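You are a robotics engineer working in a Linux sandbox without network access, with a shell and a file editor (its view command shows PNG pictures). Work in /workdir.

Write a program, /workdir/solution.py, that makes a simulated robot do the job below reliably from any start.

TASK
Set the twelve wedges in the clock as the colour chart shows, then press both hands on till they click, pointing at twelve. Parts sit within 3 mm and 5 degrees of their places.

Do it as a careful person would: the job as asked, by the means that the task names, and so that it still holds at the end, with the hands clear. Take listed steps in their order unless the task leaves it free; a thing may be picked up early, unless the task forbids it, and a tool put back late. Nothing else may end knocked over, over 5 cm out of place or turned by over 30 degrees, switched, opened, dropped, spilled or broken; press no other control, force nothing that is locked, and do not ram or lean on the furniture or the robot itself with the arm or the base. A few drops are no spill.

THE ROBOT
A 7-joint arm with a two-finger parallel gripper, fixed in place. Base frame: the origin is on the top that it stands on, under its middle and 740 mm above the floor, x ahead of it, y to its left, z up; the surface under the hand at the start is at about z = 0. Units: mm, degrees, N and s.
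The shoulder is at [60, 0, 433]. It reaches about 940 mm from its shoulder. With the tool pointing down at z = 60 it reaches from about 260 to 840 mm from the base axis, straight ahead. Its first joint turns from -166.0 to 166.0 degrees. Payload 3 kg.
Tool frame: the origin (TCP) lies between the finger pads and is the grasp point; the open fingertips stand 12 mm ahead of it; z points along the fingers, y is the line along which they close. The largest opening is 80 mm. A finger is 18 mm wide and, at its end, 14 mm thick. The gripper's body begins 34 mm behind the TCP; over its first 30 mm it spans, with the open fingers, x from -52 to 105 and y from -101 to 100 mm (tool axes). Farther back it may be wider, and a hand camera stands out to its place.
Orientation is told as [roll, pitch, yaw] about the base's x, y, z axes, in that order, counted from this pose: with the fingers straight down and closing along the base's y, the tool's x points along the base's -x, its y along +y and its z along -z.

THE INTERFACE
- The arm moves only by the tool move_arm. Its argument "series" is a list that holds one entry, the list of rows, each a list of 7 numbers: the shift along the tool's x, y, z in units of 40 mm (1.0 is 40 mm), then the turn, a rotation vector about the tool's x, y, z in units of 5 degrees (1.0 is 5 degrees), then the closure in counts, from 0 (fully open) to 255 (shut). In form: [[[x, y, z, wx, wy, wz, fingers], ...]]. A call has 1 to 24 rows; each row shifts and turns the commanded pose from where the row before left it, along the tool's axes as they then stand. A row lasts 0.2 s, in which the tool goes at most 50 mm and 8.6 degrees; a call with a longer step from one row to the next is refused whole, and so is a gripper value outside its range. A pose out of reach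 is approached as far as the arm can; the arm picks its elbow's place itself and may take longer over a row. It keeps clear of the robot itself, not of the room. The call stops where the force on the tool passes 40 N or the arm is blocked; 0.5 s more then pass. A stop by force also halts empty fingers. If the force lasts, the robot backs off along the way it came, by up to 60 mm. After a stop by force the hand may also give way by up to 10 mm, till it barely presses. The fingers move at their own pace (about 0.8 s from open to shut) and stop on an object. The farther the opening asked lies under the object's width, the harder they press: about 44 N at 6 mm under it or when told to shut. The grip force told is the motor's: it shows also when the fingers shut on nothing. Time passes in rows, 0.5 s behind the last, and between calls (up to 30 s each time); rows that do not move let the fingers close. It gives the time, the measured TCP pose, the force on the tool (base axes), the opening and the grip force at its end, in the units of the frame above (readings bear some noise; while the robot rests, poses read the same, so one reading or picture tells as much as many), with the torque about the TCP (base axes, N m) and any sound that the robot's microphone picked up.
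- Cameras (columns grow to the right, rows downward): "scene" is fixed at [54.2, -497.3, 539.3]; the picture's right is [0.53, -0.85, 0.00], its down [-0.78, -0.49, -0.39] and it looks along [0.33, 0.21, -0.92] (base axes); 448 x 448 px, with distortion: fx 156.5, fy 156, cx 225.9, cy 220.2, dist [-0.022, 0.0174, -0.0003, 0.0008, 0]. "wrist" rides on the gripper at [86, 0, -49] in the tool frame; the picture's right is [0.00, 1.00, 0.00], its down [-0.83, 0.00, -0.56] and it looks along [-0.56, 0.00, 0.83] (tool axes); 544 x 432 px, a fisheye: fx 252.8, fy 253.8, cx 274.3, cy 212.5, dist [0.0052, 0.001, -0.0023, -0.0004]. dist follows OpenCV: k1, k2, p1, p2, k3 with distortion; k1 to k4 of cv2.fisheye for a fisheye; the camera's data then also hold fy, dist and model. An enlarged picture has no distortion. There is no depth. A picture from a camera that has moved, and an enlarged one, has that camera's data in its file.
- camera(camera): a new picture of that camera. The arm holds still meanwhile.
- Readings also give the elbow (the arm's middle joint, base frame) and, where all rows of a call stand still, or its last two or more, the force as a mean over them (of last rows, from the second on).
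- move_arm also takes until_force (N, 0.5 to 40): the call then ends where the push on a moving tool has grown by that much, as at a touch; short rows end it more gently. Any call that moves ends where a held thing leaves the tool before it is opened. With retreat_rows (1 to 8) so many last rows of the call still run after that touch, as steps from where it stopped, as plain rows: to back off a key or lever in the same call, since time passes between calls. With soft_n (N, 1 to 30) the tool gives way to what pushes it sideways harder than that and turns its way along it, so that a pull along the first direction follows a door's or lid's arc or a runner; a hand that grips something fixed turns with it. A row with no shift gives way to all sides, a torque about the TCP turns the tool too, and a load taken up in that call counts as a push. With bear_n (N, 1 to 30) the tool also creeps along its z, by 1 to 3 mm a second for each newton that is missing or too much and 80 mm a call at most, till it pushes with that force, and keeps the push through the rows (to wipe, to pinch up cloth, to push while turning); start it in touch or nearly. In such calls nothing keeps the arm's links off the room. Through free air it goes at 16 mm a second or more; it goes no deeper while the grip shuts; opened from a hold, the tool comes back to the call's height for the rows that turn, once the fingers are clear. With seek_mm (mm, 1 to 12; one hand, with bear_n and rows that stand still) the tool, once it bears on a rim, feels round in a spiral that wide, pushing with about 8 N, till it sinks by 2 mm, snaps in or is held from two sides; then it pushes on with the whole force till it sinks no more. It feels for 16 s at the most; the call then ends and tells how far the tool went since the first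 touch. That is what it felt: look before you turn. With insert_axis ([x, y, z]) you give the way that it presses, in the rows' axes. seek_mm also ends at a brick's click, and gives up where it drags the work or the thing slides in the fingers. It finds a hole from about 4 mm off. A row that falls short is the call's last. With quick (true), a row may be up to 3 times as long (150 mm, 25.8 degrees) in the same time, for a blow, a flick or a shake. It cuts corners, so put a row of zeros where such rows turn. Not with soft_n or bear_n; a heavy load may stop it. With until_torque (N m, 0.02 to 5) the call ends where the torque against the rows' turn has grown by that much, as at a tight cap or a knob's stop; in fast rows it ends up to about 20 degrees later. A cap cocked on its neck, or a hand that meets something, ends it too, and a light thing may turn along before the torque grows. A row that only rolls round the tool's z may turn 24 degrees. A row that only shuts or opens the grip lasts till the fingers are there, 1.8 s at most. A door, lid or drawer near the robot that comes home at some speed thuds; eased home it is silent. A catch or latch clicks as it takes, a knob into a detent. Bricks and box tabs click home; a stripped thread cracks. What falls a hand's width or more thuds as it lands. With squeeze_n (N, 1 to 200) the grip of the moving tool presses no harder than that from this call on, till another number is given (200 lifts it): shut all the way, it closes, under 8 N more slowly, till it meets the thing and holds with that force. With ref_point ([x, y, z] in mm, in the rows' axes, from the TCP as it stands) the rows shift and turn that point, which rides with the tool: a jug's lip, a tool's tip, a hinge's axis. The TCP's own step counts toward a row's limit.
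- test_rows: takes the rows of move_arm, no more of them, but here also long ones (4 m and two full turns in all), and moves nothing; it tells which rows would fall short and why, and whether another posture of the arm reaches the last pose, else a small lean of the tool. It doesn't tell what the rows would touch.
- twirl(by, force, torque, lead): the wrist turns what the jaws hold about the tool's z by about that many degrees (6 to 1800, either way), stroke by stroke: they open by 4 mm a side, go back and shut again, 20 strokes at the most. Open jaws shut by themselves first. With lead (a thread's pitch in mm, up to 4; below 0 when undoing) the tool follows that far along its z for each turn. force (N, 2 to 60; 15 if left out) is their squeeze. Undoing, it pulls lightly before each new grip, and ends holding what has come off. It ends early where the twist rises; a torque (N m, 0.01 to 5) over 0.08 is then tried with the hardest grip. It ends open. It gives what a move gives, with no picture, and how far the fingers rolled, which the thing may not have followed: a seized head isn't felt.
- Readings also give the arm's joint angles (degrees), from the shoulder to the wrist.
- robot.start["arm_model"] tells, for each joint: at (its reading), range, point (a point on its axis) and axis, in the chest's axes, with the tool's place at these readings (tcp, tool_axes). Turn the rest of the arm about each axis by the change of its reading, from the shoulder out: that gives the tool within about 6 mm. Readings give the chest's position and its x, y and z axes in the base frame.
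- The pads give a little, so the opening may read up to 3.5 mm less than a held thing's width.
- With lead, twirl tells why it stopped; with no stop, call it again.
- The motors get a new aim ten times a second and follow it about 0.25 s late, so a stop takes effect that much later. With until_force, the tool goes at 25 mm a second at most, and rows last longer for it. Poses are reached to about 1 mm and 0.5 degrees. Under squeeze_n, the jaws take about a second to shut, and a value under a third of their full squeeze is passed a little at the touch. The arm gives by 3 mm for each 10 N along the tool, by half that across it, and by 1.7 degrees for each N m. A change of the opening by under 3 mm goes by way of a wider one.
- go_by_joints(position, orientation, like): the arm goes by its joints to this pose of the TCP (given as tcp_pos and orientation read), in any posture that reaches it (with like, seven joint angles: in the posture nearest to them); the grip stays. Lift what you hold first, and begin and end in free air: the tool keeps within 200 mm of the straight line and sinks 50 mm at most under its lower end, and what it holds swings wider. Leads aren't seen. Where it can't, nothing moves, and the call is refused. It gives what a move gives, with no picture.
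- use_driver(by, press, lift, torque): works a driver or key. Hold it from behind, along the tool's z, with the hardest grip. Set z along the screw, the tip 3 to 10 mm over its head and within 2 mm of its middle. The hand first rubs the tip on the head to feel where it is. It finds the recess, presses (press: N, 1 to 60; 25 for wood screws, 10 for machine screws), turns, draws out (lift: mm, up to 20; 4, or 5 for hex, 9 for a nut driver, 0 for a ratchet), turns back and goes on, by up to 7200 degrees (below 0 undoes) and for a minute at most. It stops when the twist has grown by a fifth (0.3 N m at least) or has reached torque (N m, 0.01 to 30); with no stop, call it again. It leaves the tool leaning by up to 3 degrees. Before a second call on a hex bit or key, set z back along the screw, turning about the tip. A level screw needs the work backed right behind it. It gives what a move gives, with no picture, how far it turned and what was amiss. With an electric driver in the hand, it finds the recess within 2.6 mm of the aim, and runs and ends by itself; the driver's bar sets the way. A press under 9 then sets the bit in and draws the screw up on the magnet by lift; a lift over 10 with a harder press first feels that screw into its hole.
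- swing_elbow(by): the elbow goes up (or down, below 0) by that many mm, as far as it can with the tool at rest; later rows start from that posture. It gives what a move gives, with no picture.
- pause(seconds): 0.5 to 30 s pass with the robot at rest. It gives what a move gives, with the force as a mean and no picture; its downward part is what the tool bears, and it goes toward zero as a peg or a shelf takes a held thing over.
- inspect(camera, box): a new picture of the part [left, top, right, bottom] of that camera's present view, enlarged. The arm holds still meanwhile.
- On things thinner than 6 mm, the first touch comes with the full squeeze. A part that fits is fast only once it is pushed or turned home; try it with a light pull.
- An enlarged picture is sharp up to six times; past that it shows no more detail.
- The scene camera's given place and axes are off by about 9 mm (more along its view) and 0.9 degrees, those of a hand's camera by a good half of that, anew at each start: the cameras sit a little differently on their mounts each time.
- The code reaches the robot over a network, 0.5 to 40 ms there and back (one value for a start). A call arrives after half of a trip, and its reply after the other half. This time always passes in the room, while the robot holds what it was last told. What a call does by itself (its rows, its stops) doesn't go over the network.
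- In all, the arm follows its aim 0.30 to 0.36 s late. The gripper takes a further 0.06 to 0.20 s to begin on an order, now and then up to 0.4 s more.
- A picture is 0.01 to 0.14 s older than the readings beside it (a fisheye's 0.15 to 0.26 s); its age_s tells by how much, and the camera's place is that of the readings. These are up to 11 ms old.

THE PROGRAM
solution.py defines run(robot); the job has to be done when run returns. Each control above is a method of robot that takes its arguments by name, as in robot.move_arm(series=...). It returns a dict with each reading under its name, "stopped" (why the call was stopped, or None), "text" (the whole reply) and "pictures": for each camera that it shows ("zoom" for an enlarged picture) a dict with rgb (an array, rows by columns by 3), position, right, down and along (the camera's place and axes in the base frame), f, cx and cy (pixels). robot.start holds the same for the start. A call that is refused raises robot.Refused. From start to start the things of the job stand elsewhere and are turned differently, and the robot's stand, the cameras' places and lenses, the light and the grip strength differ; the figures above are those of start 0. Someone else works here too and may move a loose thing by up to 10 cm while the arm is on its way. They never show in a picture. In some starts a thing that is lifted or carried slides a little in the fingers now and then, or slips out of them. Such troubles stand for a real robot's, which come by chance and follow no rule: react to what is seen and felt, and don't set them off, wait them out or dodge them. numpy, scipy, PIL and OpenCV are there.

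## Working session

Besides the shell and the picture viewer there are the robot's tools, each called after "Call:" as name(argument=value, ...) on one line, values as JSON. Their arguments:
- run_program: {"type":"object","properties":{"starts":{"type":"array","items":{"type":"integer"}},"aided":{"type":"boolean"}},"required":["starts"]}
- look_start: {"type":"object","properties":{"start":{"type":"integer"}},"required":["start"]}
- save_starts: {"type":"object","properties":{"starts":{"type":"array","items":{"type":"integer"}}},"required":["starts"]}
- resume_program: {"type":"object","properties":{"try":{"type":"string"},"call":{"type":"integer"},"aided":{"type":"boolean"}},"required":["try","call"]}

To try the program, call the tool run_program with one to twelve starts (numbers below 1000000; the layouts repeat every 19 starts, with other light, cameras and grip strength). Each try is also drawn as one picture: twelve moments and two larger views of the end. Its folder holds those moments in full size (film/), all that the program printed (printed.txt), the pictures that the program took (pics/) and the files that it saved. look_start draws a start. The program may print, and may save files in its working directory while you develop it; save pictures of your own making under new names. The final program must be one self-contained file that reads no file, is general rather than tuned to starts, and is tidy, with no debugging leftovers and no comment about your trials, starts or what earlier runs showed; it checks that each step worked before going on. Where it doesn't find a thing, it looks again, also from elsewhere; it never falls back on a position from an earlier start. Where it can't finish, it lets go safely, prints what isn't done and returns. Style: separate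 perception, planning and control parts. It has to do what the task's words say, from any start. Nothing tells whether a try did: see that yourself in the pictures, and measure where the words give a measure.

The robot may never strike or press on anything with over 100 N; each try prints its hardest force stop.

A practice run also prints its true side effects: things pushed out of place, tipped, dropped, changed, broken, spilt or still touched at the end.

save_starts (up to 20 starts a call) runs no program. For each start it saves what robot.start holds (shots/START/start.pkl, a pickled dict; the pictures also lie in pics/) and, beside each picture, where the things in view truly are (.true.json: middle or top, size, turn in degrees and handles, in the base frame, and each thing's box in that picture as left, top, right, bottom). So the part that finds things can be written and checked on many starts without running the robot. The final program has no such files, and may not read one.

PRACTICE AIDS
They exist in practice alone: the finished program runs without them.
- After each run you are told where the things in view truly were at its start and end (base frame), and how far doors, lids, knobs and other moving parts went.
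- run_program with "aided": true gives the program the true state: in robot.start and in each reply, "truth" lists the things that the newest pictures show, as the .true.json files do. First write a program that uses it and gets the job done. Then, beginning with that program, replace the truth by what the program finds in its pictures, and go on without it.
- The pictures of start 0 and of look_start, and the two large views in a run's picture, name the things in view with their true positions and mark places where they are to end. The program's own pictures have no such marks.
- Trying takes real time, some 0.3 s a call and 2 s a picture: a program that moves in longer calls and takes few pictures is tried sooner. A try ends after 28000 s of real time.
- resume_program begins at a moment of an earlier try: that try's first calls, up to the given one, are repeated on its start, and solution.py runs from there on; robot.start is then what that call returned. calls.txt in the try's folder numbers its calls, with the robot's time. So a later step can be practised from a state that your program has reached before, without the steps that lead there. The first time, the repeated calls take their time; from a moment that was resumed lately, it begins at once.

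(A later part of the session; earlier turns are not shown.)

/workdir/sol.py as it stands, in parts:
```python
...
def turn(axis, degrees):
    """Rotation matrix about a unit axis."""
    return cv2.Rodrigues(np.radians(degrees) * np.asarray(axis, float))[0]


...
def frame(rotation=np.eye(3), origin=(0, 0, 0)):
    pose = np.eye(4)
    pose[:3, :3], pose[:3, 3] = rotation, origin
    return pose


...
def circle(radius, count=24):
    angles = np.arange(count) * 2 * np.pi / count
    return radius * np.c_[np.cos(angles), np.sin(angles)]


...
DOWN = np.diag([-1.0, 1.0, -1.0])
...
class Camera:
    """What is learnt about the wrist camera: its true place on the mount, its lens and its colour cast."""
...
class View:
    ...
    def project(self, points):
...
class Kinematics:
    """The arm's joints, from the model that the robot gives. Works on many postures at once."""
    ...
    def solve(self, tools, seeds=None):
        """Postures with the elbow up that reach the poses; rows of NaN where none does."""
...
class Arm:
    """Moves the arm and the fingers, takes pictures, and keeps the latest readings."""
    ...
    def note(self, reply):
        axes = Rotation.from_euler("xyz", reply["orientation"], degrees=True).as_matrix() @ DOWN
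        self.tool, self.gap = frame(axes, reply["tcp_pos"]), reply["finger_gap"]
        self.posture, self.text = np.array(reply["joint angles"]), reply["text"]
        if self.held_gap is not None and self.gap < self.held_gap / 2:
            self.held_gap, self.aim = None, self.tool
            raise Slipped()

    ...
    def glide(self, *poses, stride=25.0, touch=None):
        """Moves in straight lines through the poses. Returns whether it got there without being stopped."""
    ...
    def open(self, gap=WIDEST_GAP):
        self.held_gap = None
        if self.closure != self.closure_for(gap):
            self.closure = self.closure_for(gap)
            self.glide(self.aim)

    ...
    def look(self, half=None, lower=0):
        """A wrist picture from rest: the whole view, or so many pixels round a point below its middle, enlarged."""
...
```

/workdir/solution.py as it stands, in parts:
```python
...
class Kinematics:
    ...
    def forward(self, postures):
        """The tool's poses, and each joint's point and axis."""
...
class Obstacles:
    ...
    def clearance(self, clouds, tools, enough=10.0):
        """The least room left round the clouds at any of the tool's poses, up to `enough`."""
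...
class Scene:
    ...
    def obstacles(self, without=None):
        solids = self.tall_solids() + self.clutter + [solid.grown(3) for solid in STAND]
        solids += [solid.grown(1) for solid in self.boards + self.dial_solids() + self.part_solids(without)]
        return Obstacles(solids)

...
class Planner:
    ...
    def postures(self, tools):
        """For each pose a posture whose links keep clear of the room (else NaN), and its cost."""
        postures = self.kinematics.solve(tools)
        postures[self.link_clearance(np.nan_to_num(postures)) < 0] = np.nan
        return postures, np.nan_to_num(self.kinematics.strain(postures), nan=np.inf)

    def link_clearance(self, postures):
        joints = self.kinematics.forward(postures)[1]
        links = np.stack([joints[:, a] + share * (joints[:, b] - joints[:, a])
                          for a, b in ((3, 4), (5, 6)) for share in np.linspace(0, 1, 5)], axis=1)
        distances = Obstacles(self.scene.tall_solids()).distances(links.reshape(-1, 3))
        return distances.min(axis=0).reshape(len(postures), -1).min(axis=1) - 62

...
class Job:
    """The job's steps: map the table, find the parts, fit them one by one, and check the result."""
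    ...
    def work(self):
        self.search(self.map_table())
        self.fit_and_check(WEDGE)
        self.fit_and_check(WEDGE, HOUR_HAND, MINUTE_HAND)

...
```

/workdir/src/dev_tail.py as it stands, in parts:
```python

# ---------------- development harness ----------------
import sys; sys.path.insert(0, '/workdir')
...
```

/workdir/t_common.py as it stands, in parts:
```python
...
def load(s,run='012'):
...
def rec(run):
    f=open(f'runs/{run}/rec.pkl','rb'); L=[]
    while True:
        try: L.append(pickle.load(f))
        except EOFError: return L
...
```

Call:
resume_program(try="runs/013_start9", call=89, aided=true)

```text
start 9: the program ran to its end; ended at 184 s after 14 calls; force stops 0; side effects: clock orange is still touched; picture: runs/014_start9/film.png
truly, at the start (base frame, mm): clock dial middle [356.0, -85.0, 25.0], turned -131.0 degrees; yellow wedge middle [132.0, -213.0, 19.0], turned 72.0 degrees; orange wedge middle [446.0, 139.0, 19.0], turned -138.0 degrees; red wedge middle [87.0, -441.0, 11.0], turned 86.0 degrees; pink wedge middle [548.0, 116.0, 19.0], turned -147.0 degrees; purple wedge middle [556.0, 204.0, 19.0], turned -58.0 degrees; blue wedge middle [199.0, -241.0, 19.0], turned -138.0 degrees; teal wedge middle [494.0, 75.0, 19.0], turned -145.0 degrees; green wedge middle [178.0, -167.0, 19.0], turned -146.0 degrees; brown wedge middle [500.0, 180.0, 19.0], turned -150.0 degrees; black wedge middle [150.0, -289.0, 19.0], turned -128.0 degrees; grey wedge middle [667.0, 157.0, 15.0], turned -157.0 degrees; white wedge middle [26.0, -323.0, 17.0], turned 128.0 degrees; hour hand middle [649.0, 20.0, 14.0], turned -119.0 degrees; minute hand middle [265.0, -348.0, 22.0], turned 28.0 degrees;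 wedge board middle [153.0, -292.0, 4.0], turned -136.0 degrees
truly, at the end (base frame, mm): clock dial middle [356.0, -85.0, 25.0], turned -131.0 degrees; yellow wedge middle [132.0, -213.0, 19.0], turned 72.0 degrees; orange wedge middle [379.0, -167.0, 31.0], turned -162.0 degrees; red wedge middle [87.0, -441.0, 11.0], turned 86.0 degrees; pink wedge middle [548.0, 116.0, 19.0], turned -147.0 degrees; purple wedge middle [556.0, 204.0, 19.0], turned -58.0 degrees; blue wedge middle [199.0, -241.0, 19.0], turned -138.0 degrees; teal wedge middle [494.0, 75.0, 19.0], turned -145.0 degrees; green wedge middle [178.0, -167.0, 19.0], turned -146.0 degrees; brown wedge middle [500.0, 180.0, 19.0], turned -150.0 degrees; black wedge middle [150.0, -289.0, 19.0], turned -128.0 degrees; grey wedge middle [667.0, 157.0, 15.0], turned -157.0 degrees; white wedge middle [26.0, -323.0, 17.0], turned 128.0 degrees; hour hand middle [649.0, 20.0, 14.0], turned -119.0 degrees; wedge board middle [153.0, -292.0, 4.0], turned -136.0 degrees; colour chart middle [681.0, -160.0, 133.0], turned -136.0 degrees
```

```bash
cd /workdir && ls runs | tail -3; cat runs/014*/trace.txt
```

```text
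013_start7
013_start9
014_start9
s 165.2 [377.5, -166.8, 46.3] [-0.6, -4.8, 18.1] [1.4, -1.0, 0.9] [-0.02, 0.02, -0.05] [378.0, -167.0, 37.0] -162.0 1 [356.0, -85.0, 25.0] -131.0 stopped in row 6: the force on the tool changed by as much a
b 166.4 [377.5, -166.9, 46.3] [-0.3, -5.0, 18.1] [-0.9, -0.6, 3.9] [-0.08, 0.07, -0.04] [378.0, -167.0, 37.0] -162.0 1 [356.0, -85.0, 25.0] -131.0 
clock: 166.4
tcp_pos: [377.5, -166.9, 46.3]
orientation: [-0.3, -5.0, 18.1]
contact_force: [-0.9, -0.6, 3.9]
mean force: [0.18, -0.02, 2.14]
wrist_torque: [-0.08, 0.07, -0.04]
finger_gap: 43.4
gripper_force: 26.6
joint angles: [-42.7, 37.5, 17.6, 153.8, 28.1, -15.4, -74.4]
elbow: [263.6, -156.3, 636.2]
joints allow a turn about the tool's z of: [250.0, -240.0]
chest position: [0.0, -0.0, 432.8]
chest axes: [[1.0, 0.0, 0.0], [0.0, 1.0, 0.0], [0.0, 0.0, 1.0]]
(0.7, 0) 167.7 [377.5, -166.8, 46.3] [-0.3, -5.0, 18.1] [-1.1, -0.5, 2.3] [-0.04, 0.05, 0.0] [378.0, -167.0, 37.0] -162.0 1 [356.0, -85.0, 25.0] -131.0 
(1.4, 0) 169.0 [376.4, -167.3, 46.6] [-0.1, -5.1, 18.1] [0.2, 0.5, 3.8] [0.08, 0.06, -0.01] [377.0, -167.0, 37.0] -162.0 1 [356.0, -85.0, 25.0] -131.0 
(2.1, 0) 170.3 [376.3, -167.3, 46.6] [-0.2, -5.1, 18.1] [0.3, -0.6, 1.2] [0.01, 0.02, -0.02] [377.0, -167.0, 37.0] -162.0 1 [356.0, -85.0, 25.0] -131.0 
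(1.4, 0.6) 171.5 [376.2, -167.2, 46.7] [-0.2, -5.1, 18.1] [0.4, 0.6, 0.1] [0.0, 0.0, -0.02] [377.0, -167.0, 37.0] -162.0 1 [356.0, -85.0, 25.0] -131.0 
(0.7, 0.6) 172.8 [376.6, -166.4, 46.7] [-0.2, -5.0, 18.1] [-0.7, 0.3, 3.1] [0.06, 0.08, -0.01] [377.0, -166.0, 37.0] -162.0 1 [356.0, -85.0, 25.0] -131.0 
(0, 0.6) 174.1 [378.3, -166.7, 45.9] [-0.3, -5.1, 18.2] [2.2, 0.1, 1.1] [-0.03, -0.01, 0.03] [379.0, -167.0, 36.0] -162.0 1 [356.0, -85.0, 25.0] -131.0 
(-0.7, 0.6) 175.4 [378.2, -166.7, 45.9] [-0.3, -5.1, 18.2] [1.8, 0.2, 0.3] [0.0, -0.05, 0.06] [379.0, -167.0, 36.0] -162.0 1 [356.0, -85.0, 25.0] -131.0 
(-1.4, 0.6) 176.7 [378.4, -166.6, 45.7] [-0.2, -5.1, 18.1] [1.7, -1.9, 1.3] [0.01, -0.02, 0.07] [379.0, -166.0, 36.0] -162.0 1 [356.0, -85.0, 25.0] -131.0 
(-2.1, 0.6) 177.9 [378.7, -166.6, 45.5] [-0.2, -4.9, 18.1] [-2.5, -2.3, 0.4] [-0.05, 0.08, 0.1] [379.0, -166.0, 36.0] -162.0 1 [356.0, -85.0, 25.0] -131.0 
(-2.1, 0) 179.2 [378.7, -166.7, 45.4] [-0.2, -5.0, 18.2] [-2.5, -1.0, 0.6] [0.0, 0.03, 0.03] [379.0, -167.0, 36.0] -162.0 1 [356.0, -85.0, 25.0] -131.0 
(-1.4, 0) 180.5 [378.8, -166.8, 44.6] [-0.2, -5.1, 18.2] [-1.3, -0.7, 1.2] [-0.01, -0.01, 0.0] [379.0, -167.0, 35.0] -162.0 1 [356.0, -85.0, 25.0] -131.0 
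(-0.7, 0) 181.8 [378.9, -166.8, 43.6] [-0.2, -5.1, 18.2] [-0.7, -0.7, 1.4] [-0.05, -0.06, 0.06] [379.0, -167.0, 34.0] -162.0 1 [356.0, -85.0, 25.0] -131.0 
clock: 181.8
tcp_pos: [378.9, -166.8, 43.6]
orientation: [-0.2, -5.1, 18.2]
contact_force: [-0.7, -0.7, 1.4]
wrist_torque: [-0.05, -0.06, 0.06]
finger_gap: 43.4
gripper_force: 26.8
joint angles: [-42.8, 38.1, 17.5, 153.4, 27.6, -15.6, -74.3]
elbow: [266.8, -156.4, 634.8]
joints allow a turn about the tool's z of: [250.0, -240.0]
chest position: [0.0, -0.0, 432.8]
chest axes: [[1.0, 0.0, 0.0], [0.0, 1.0, 0.0], [0.0, 0.0, 1.0]]
b 184.1 [378.6, -166.9, 41.0] [-0.2, -5.1, 18.2] [0.4, 0.4, 2.4] [0.02, -0.01, 0.06] [379.0, -167.0, 31.0] -162.0 1 [356.0, -85.0, 25.0] -131.0 
```

```bash
cd /workdir && cat sol.py > solution.py && cat >> solution.py <<'EOF'


def run(robot):
    out=open('trace.txt','w')
    def show(tag,r):
        t={x['name']:x for x in r.get('truth',[])}; w=t.get('orange wedge',{}); d=t.get('clock dial',{})
        print(tag,r['clock'],r['tcp_pos'],r['orientation'],r['contact_force'],r.get('mean force'),r['wrist_torque'],w.get('centre'),w.get('yaw'),w.get('tilt'),d.get('centre'),d.get('yaw'),(r['stopped'] or '')[:60],file=out,flush=True)
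    def mv(tag,rows,**k):
        try: r=robot.move_arm(series=[rows],**k); show(tag,r); return r
        except robot.Refused as e: print(tag,'refused',e,file=out)
    r=robot.start; show('s',r); z0=r['tcp_pos'][2]; still=[0,0,0,0,0,0,255]
    mv('up',[[0,0,-.25,0,0,0,255]])
    mv('axis',[still]*2,bear_n=2,insert_axis=[.5,0,.87])
    mv('axis',[still]*2,bear_n=2,insert_axis=[.5,0,.87])
    mv('up',[[0,0,-.25,0,0,0,255]])
    mv('axis+move',[[0,.01,0,0,0,0,255]]*3,bear_n=2,insert_axis=[-.5,0,.87])
    mv('soft',[still]*8,bear_n=4,soft_n=1)
    mv('soft axis',[still]*8,bear_n=4,soft_n=1,insert_axis=[0,0,1])
    mv('until',[[-.01,0,0,0,0,0,255]]*8,bear_n=2,until_force=3)
    print(list(r.keys()),file=out)
EOF
```

```text
(no output)
```

Call:
resume_program(try="runs/013_start9", call=89, aided=true)

```text
start 9: the program ran to its end; ended at 176 s after 8 calls; force stops 0; side effects: clock orange is still touched; picture: runs/015_start9/film.png
truly, at the start (base frame, mm): clock dial middle [356.0, -85.0, 25.0], turned -131.0 degrees; yellow wedge middle [132.0, -213.0, 19.0], turned 72.0 degrees; orange wedge middle [446.0, 139.0, 19.0], turned -138.0 degrees; red wedge middle [87.0, -441.0, 11.0], turned 86.0 degrees; pink wedge middle [548.0, 116.0, 19.0], turned -147.0 degrees; purple wedge middle [556.0, 204.0, 19.0], turned -58.0 degrees; blue wedge middle [199.0, -241.0, 19.0], turned -138.0 degrees; teal wedge middle [494.0, 75.0, 19.0], turned -145.0 degrees; green wedge middle [178.0, -167.0, 19.0], turned -146.0 degrees; brown wedge middle [500.0, 180.0, 19.0], turned -150.0 degrees; black wedge middle [150.0, -289.0, 19.0], turned -128.0 degrees; grey wedge middle [667.0, 157.0, 15.0], turned -157.0 degrees; white wedge middle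 [26.0, -323.0, 17.0], turned 128.0 degrees; hour hand middle [649.0, 20.0, 14.0], turned -119.0 degrees; minute hand middle [265.0, -348.0, 22.0], turned 28.0 degrees; wedge board middle [153.0, -292.0, 4.0], turned -136.0 degrees
truly, at the end (base frame, mm): clock dial middle [356.0, -85.0, 25.0], turned -131.0 degrees; yellow wedge middle [132.0, -213.0, 19.0], turned 72.0 degrees; orange wedge middle [378.0, -165.0, 37.0], turned -162.0 degrees; red wedge middle [87.0, -441.0, 11.0], turned 86.0 degrees; pink wedge middle [548.0, 116.0, 19.0], turned -147.0 degrees; purple wedge middle [556.0, 204.0, 19.0], turned -58.0 degrees; blue wedge middle [199.0, -241.0, 19.0], turned -138.0 degrees; teal wedge middle [494.0, 75.0, 19.0], turned -145.0 degrees; green wedge middle [178.0, -167.0, 19.0], turned -146.0 degrees; brown wedge middle [500.0, 180.0, 19.0], turned -150.0 degrees; black wedge middle [150.0, -289.0, 19.0], turned -128.0 degrees; grey wedge middle [667.0, 157.0, 15.0], turned -157.0 degrees; white wedge middle [26.0, -323.0, 17.0], turned 128.0 degrees; hour hand middle [649.0, 20.0, 14.0], turned -119.0 degrees; wedge board middle [153.0, -292.0, 4.0], turned -136.0 degrees; colour chart middle [681.0, -160.0, 133.0], turned -136.0 degrees
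```

```bash
cd /workdir && cat runs/015*/trace.txt
```

```text
s 165.2 [377.5, -166.8, 46.3] [-0.6, -4.8, 18.1] [1.4, -1.0, 0.9] None [-0.02, 0.02, -0.05] [378.0, -167.0, 37.0] -162.0 1 [356.0, -85.0, 25.0] -131.0 stopped in row 6: the force on the tool changed by as much a
up 166.0 [376.5, -166.5, 56.5] [-0.6, -4.9, 18.1] [0.3, -0.1, 0.5] None [-0.04, 0.01, -0.04] [377.0, -166.0, 47.0] -162.0 1 [356.0, -85.0, 25.0] -131.0 
axis 167.1 [375.7, -166.3, 54.9] [-0.6, -4.8, 18.1] [-0.2, -0.8, -0.4] [0.1, -0.14, -0.39] [-0.02, 0.0, 0.01] [376.0, -166.0, 45.0] -162.0 1 [356.0, -85.0, 25.0] -131.0 
axis 168.2 [375.5, -167.3, 53.8] [-0.6, -4.8, 18.1] [-0.3, 0.3, -0.6] [0.22, -0.01, -0.1] [-0.02, -0.02, 0.01] [376.0, -167.0, 44.0] -162.0 1 [356.0, -85.0, 25.0] -131.0 
up 169.1 [374.2, -166.8, 63.2] [-0.6, -4.8, 18.1] [0.4, 0.9, -0.6] None [0.04, 0.01, 0.04] [375.0, -167.0, 54.0] -162.0 1 [356.0, -85.0, 25.0] -131.0 
axis+move 170.3 [374.7, -165.9, 62.5] [-0.6, -4.8, 18.1] [-0.4, 0.1, 0.1] None [0.01, -0.02, 0.04] [375.0, -166.0, 53.0] -162.0 1 [356.0, -85.0, 25.0] -131.0 
soft 172.6 [375.5, -165.2, 53.1] [-0.6, -4.8, 18.1] [-0.9, -0.6, -0.7] [0.07, -0.23, -0.02] [-0.02, 0.0, 0.0] [376.0, -165.0, 43.0] -162.0 1 [356.0, -85.0, 25.0] -131.0 
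soft axis 174.9 [375.7, -165.4, 47.1] [-0.4, -5.0, 18.2] [-0.8, 0.5, 2.9] [-0.21, -0.4, 1.72] [0.07, -0.01, 0.0] [376.0, -165.0, 37.0] -162.0 1 [356.0, -85.0, 25.0] -131.0 
until 176.3 [377.3, -165.1, 47.3] [-0.4, -4.9, 18.1] [-0.1, -0.2, 1.1] None [0.02, -0.02, 0.02] [378.0, -165.0, 37.0] -162.0 1 [356.0, -85.0, 25.0] -131.0 stopped in row 5: the force on the tool changed by as much a
['stopped', 'text', 'clock', 'tcp_pos', 'orientation', 'contact_force', 'wrist_torque', 'finger_gap', 'gripper_force', 'joint angles', 'elbow', "joints allow a turn about the tool's z of", 'chest position', 'chest axes', 'stopped in row 6', 'truth', 'pictures', 'arm_model']
```

```bash
cd /workdir
cat >> t_common.py <<'EOF'
class End(Exception): pass
class Replay:
    class Refused(Exception): pass
    def __init__(s,L,upto): s.L=L; s.start=L[0][2]; s.n=0; s.upto=upto
    def __getattr__(s,name):
        def call(**k):
            s.n+=1
            if s.n>s.upto or s.n>=len(s.L) or s.L[s.n][0]!=name: raise End(s.n)
            r=s.L[s.n][2]
            if isinstance(r,tuple): raise s.Refused(r[1])
            return r
        return call
def old_module(run):
    import types
    src=open(f'runs/{run}/solution.py').read().split('# ---------------- development')[0]; import sys
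    m=types.ModuleType('old'); sys.modules['old']=m; exec(compile(src,f'runs/{run}/solution.py','exec'),m.__dict__); return m
def replay(run,upto,m=None):
    m=m or old_module(run); r=Replay(rec(run),upto); j=m.Job(r)
    try: j.work()
    except End as e: print('ended at',e)
    return m,j
EOF
cat > t_x.py <<'EOF'
from t_common import *
m=old_module('013_start0'); P=m.Planner; op=P.path; fails=[]
def path(s,start,tool,clouds,without=None):
    r=op(s,start,tool,clouds,without)
    if r is None: fails.append((start,tool,clouds))
    return r
P.path=path
m,j=replay('013_start0',52,m)
p=j.planner; ob=j.scene.obstacles()
print(j.scene.lookout, j.scene.table)
for start,tool,clouds in fails:
    goal=p.postures([tool])[0][0]; here=p.kinematics.forward(start[None])[0][0]
    print(start,goal,here[:3,3],tool[:3,3],p.link_clearance(np.array([start,goal])),ob.clearance(clouds,[here],50),ob.clearance(clouds,[tool],50))
    qs=start+np.linspace(0,1,12)[:,None]*(goal-start); print(p.link_clearance(qs),[round(ob.clearance(clouds,[t],50)) for t in p.kinematics.forward(qs)[0]])
EOF
python t_x.py
```

```text
ended at 53
[  54.2 -497.3  539.3] [[  681.   587.]
 [ -102.   584.]
 [ -105. -1012.]
 [  684. -1006.]]
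[-69.8  28.8  -2.1 108.6 -25.7  68.8 -33.4] [ -98.58   17.76    0.66  134.52   24.23   29.89 -110.98] [ 161.73 -539.89  231.11] [   1.25 -505.49  198.32] [10.84  9.95] 50 50
[ 10.84  10.18 -10.53 -30.73 -50.31 -43.72 -36.11 -27.55 -18.08  -7.76   3.35   9.95] [50, 50, 50, 50, 50, 50, 50, 50, 50, 50, 50, 50]
[-69.   22.2  -2.6 107.6 -24.6  75.7 -36.6] [ -98.58   17.76    0.66  134.52   24.23   29.89 -110.98] [ 160.78 -540.33  301.36] [   1.25 -505.49  198.32] [25.97  9.95] 46.11092285262856 50
[ 25.97  10.67  -9.71 -29.71 -46.44 -42.75 -33.98 -26.09 -17.17  -7.27   2.03   9.95] [46, 50, 43, 25, 12, 20, 29, 36, 43, 49, 50, 50]
[-67.8  11.6  -2.9 123.1 -25.3  71.6 -33.7] [ -98.58   17.76    0.66  134.52   24.23   29.89 -110.98] [ 147.78 -471.38  302.42] [   1.25 -505.49  198.32] [15.15  9.95] 45.01813136346931 50
[ 15.15   1.67  -2.12 -20.02 -40.31 -45.97 -36.18 -26.57 -17.14  -7.91   1.13   9.95] [45, 45, 37, 21, 10, 18, 26, 34, 41, 47, 50, 50]
```

```bash
cd /workdir && ls runs/013_start0/film; python - <<'EOF'
import pickle,cv2,numpy as np,glob
for s in range(19):
    d=pickle.load(open(f'shots/{s}/start.pkl','rb')); print(s,np.round(d['pictures']['scene']['position']),end='; ')
ims=[cv2.imread(sorted(glob.glob(f'runs/013_start{s}/film/*'))[2]) for s in (0,3,7,9)]
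print([i.shape for i in ims]); cv2.imwrite('v/a.png',np.vstack([np.hstack(ims[:2]),np.hstack(ims[2:])]))
EOF
```

```text
00_0s.png
01_18s.png
02_40s.png
03_56s.png
04_76s.png
05_96s.png
06_116s.png
07_141s.png
08_168s.png
09_199s.png
10_237s.png
11_265s.png
0 [  54. -497.  539.]; 1 [ 53. 646. 699.]; 2 [ 219. -641.  541.]; 3 [400. 642. 701.]; 4 [ 397. -640.  704.]; 5 [ 401. -490.  543.]; 6 [398. 645. 699.]; 7 [  56. -493.  542.]; 8 [  55. -642.  703.]; 9 [396. 640. 704.]; 10 [  55. -644.  541.]; 11 [ 54. 490. 544.]; 12 [ 223. -492.  542.]; 13 [  56. -497.  540.]; 14 [ 222. -641.  702.]; 15 [219. 644. 700.]; 16 [ 399. -642.  701.]; 17 [ 220. -646.  538.]; 18 [396. 644. 701.]; [(400, 640, 3), (400, 640, 3), (400, 640, 3), (400, 640, 3)]
```

View /workdir/v/a.png

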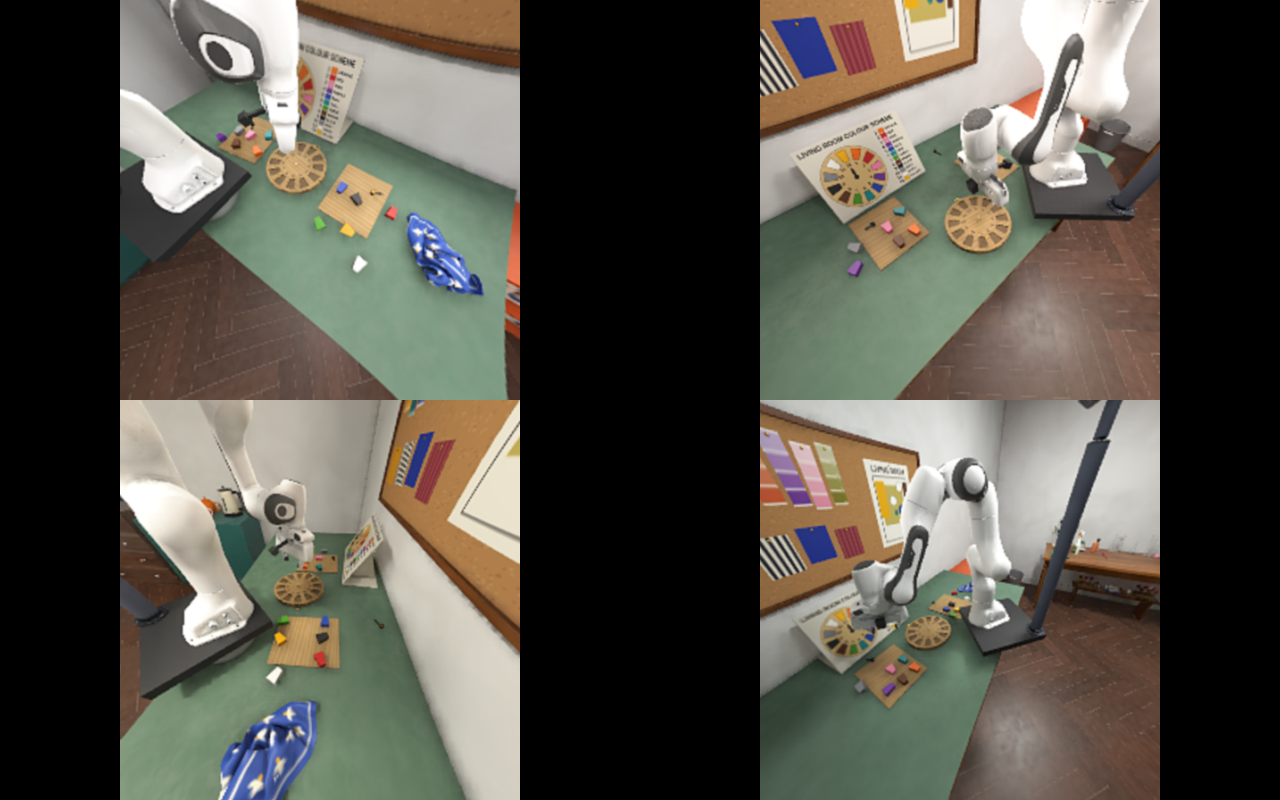

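```bash
cd /workdir && cat sol.py > solution.py && cat >> solution.py <<'EOF'


def run(robot):
    arm=Arm(robot,Camera()); k=Kinematics(robot.start); c=np.array(robot.start['pictures']['scene']['position'])
    tool=frame(turn(Z,-110)@turn(Y,-80)@DOWN,(300,-300,400))
    q=k.solve([tool])[0]; print(q)
    o=Rotation.from_matrix(tool[:3,:3]@DOWN).as_euler('xyz',degrees=True)
    r=robot.go_by_joints(position=tool[:3,3].tolist(),orientation=o.tolist()); arm.note(r)
    for t in (0,1):
        v=arm.look(); u=v.project(c); print(u)
        im=v.rgb[...,::-1].astype(np.uint8).copy(); cv2.circle(im,tuple(u.astype(int)),30,(0,0,255),1); cv2.imwrite(f'cam{t}.png',im)
        if t==0: arm.glide(arm.aim@frame(turn(Z,180)))
EOF
```

```text
(no output)
```

Call:
resume_program(try="runs/013_start0", call=1)

```text
start 0: the program crashed; ended at 2 s after 0 calls; force stops 0; side effects: none; picture: runs/016_start0/film.png
truly, at the start (base frame, mm): clock dial middle [310.0, -214.0, 25.0], turned -96.0 degrees; yellow wedge middle [179.0, -529.0, 16.0], turned -5.0 degrees; orange wedge middle [266.0, -15.0, 19.0], turned 151.0 degrees; red wedge middle [328.0, -636.0, 11.0], turned 90.0 degrees; pink wedge middle [317.0, 77.0, 19.0], turned -86.0 degrees; purple wedge middle [234.0, 191.0, 15.0], turned 173.0 degrees; blue wedge middle [310.0, -427.0, 19.0], turned -92.0 degrees; teal wedge middle [368.0, 3.0, 19.0], turned 126.0 degrees; green wedge middle [145.0, -429.0, 11.0], turned 147.0 degrees; brown wedge middle [246.0, 96.0, 19.0], turned 128.0 degrees; black wedge middle [299.0, -502.0, 19.0], turned -32.0 degrees; grey wedge middle [308.0, 144.0, 19.0], turned -80.0 degrees; white wedge middle [100.0, -612.0, 11.0], turned -99.0 degrees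; hour hand middle [371.0, 123.0, 14.0], turned 125.0 degrees; minute hand middle [373.0, -559.0, 15.0], turned -151.0 degrees; wedge board middle [315.0, -495.0, 4.0], turned -90.0 degrees
truly, at the end (base frame, mm): clock dial middle [310.0, -214.0, 25.0], turned -96.0 degrees; yellow wedge middle [179.0, -529.0, 16.0], turned -5.0 degrees; orange wedge middle [266.0, -15.0, 19.0], turned 151.0 degrees; red wedge middle [328.0, -636.0, 11.0], turned 90.0 degrees; pink wedge middle [317.0, 77.0, 19.0], turned -86.0 degrees; purple wedge middle [234.0, 191.0, 15.0], turned 173.0 degrees; blue wedge middle [310.0, -427.0, 19.0], turned -92.0 degrees; teal wedge middle [368.0, 3.0, 19.0], turned 126.0 degrees; green wedge middle [145.0, -429.0, 11.0], turned 147.0 degrees; brown wedge middle [246.0, 96.0, 19.0], turned 128.0 degrees; black wedge middle [299.0, -502.0, 19.0], turned -32.0 degrees; grey wedge middle [308.0, 144.0, 19.0], turned -80.0 degrees; white wedge middle [100.0, -612.0, 11.0], turned -99.0 degrees; hour hand middle [371.0, 123.0, 14.0], turned 125.0 degrees; minute hand middle [373.0, -559.0, 15.0], turned -151.0 degrees; wedge board middle [315.0, -495.0, 4.0], turned -90.0 degrees
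Traceback (most recent call last):
  File "solution.py", line 2038, in run
    arm=Arm(robot,Camera()); k=Kinematics(robot.start); c=np.array(robot.start['pictures']['scene']['position'])
  File "solution.py", line 1503, in __init__
    self.lens = robot.start["pictures"]["wrist"]
                ~~~~~~~~~~~~~~~~~~~~~~~^^^^^^^^^
KeyError: 'wrist'
```

```bash
cd /workdir && python -c "
import cv2,numpy as np,glob
cv2.imwrite('v/a.png',np.hstack([cv2.imread(f) for f in sorted(glob.glob('runs/016_start0/cam*.png'))]))"
```

```text
Traceback (most recent call last):
  File "<string>", line 3, in <module>
    cv2.imwrite('v/a.png',np.hstack([cv2.imread(f) for f in sorted(glob.glob('runs/016_start0/cam*.png'))]))
                          ~~~~~~~~~^^^^^^^^^^^^^^^^^^^^^^^^^^^^^^^^^^^^^^^^^^^^^^^^^^^^^^^^^^^^^^^^^^^^^^^^
ValueError: need at least one array to concatenate
```

View /workdir/v/a.png

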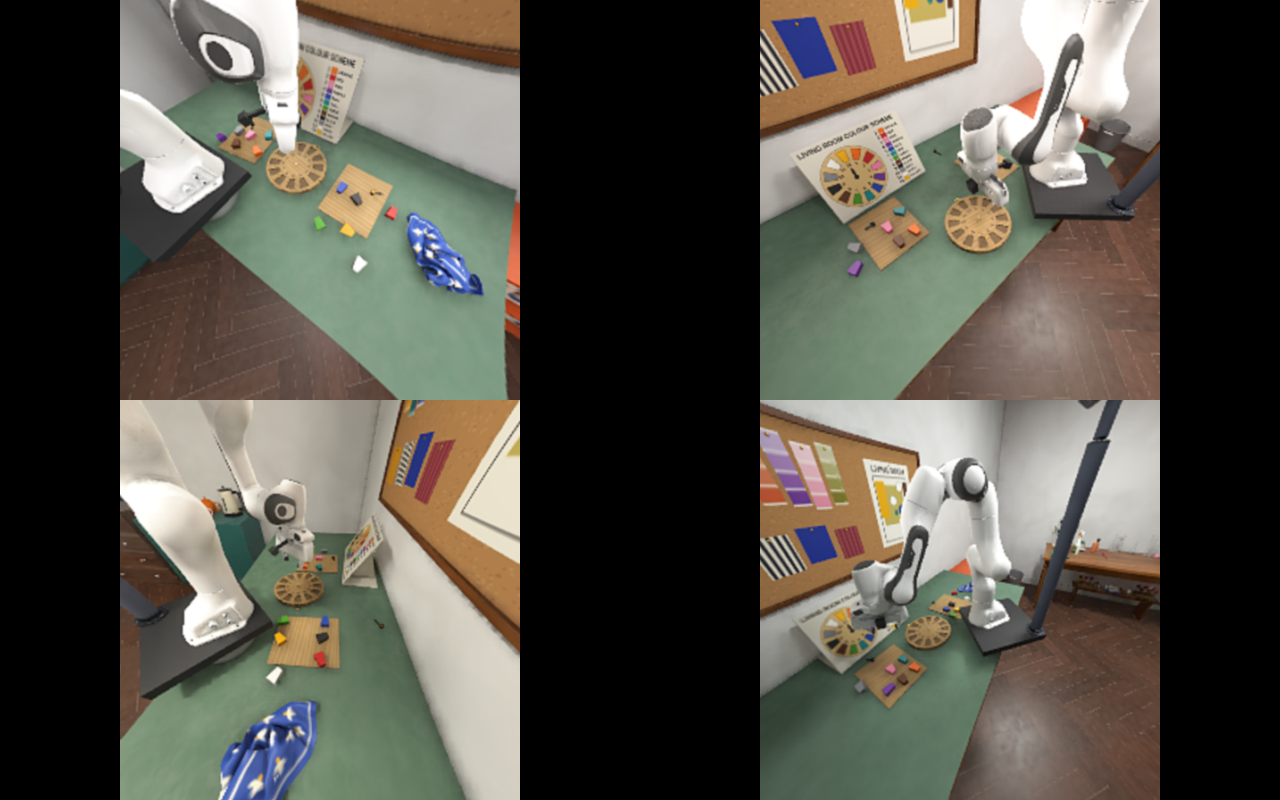

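```bash
cd /workdir && sed -i "s/    arm=Arm(robot,Camera()); k=Kinematics(robot.start); c=.*/    robot.start['pictures']=robot.camera(camera='wrist')['pictures']; arm=Arm(robot,Camera()); k=Kinematics(robot.start); c=np.array([54.2,-497.3,539.3])/" solution.py
```

```text
(no output)
```

Call:
resume_program(try="runs/013_start0", call=1)

```text
start 0: the program ran to its end; ended at 11 s after 7 calls; force stops 0; side effects: none; picture: runs/017_start0/film.png
truly, at the start (base frame, mm): clock dial middle [310.0, -214.0, 25.0], turned -96.0 degrees; yellow wedge middle [179.0, -529.0, 16.0], turned -5.0 degrees; orange wedge middle [266.0, -15.0, 19.0], turned 151.0 degrees; red wedge middle [328.0, -636.0, 11.0], turned 90.0 degrees; pink wedge middle [317.0, 77.0, 19.0], turned -86.0 degrees; purple wedge middle [234.0, 191.0, 15.0], turned 173.0 degrees; blue wedge middle [310.0, -427.0, 19.0], turned -92.0 degrees; teal wedge middle [368.0, 3.0, 19.0], turned 126.0 degrees; green wedge middle [145.0, -429.0, 11.0], turned 147.0 degrees; brown wedge middle [246.0, 96.0, 19.0], turned 128.0 degrees; black wedge middle [299.0, -502.0, 19.0], turned -32.0 degrees; grey wedge middle [308.0, 144.0, 19.0], turned -80.0 degrees; white wedge middle [100.0, -612.0, 11.0], turned -99.0 degrees; hour hand middle [371.0, 123.0, 14.0], turned 125.0 degrees; minute hand middle [373.0, -559.0, 15.0], turned -151.0 degrees; wedge board middle [315.0, -495.0, 4.0], turned -90.0 degrees
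truly, at the end (base frame, mm): clock dial middle [310.0, -214.0, 25.0], turned -96.0 degrees; yellow wedge middle [179.0, -529.0, 16.0], turned -5.0 degrees; orange wedge middle [266.0, -15.0, 19.0], turned 151.0 degrees; red wedge middle [328.0, -636.0, 11.0], turned 90.0 degrees; pink wedge middle [317.0, 77.0, 19.0], turned -86.0 degrees; purple wedge middle [234.0, 191.0, 15.0], turned 173.0 degrees; blue wedge middle [310.0, -427.0, 19.0], turned -92.0 degrees; teal wedge middle [368.0, 3.0, 19.0], turned 126.0 degrees; green wedge middle [145.0, -429.0, 11.0], turned 147.0 degrees; brown wedge middle [246.0, 96.0, 19.0], turned 128.0 degrees; black wedge middle [299.0, -502.0, 19.0], turned -32.0 degrees; grey wedge middle [308.0, 144.0, 19.0], turned -80.0 degrees; white wedge middle [100.0, -612.0, 11.0], turned -99.0 degrees; hour hand middle [371.0, 123.0, 14.0], turned 125.0 degrees; minute hand middle [373.0, -559.0, 15.0], turned -151.0 degrees; wedge board middle [315.0, -495.0, 4.0], turned -90.0 degrees
[nan nan nan nan nan nan nan]
[174.63284153 247.99319713]
[320.67976327 272.52526456]
```

```bash
cd /workdir && python -c "
import cv2,numpy as np,glob
cv2.imwrite('v/a.png',np.hstack([cv2.imread(f) for f in sorted(glob.glob('runs/017_start0/cam*.png'))]))"
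```

```text
(no output)
```

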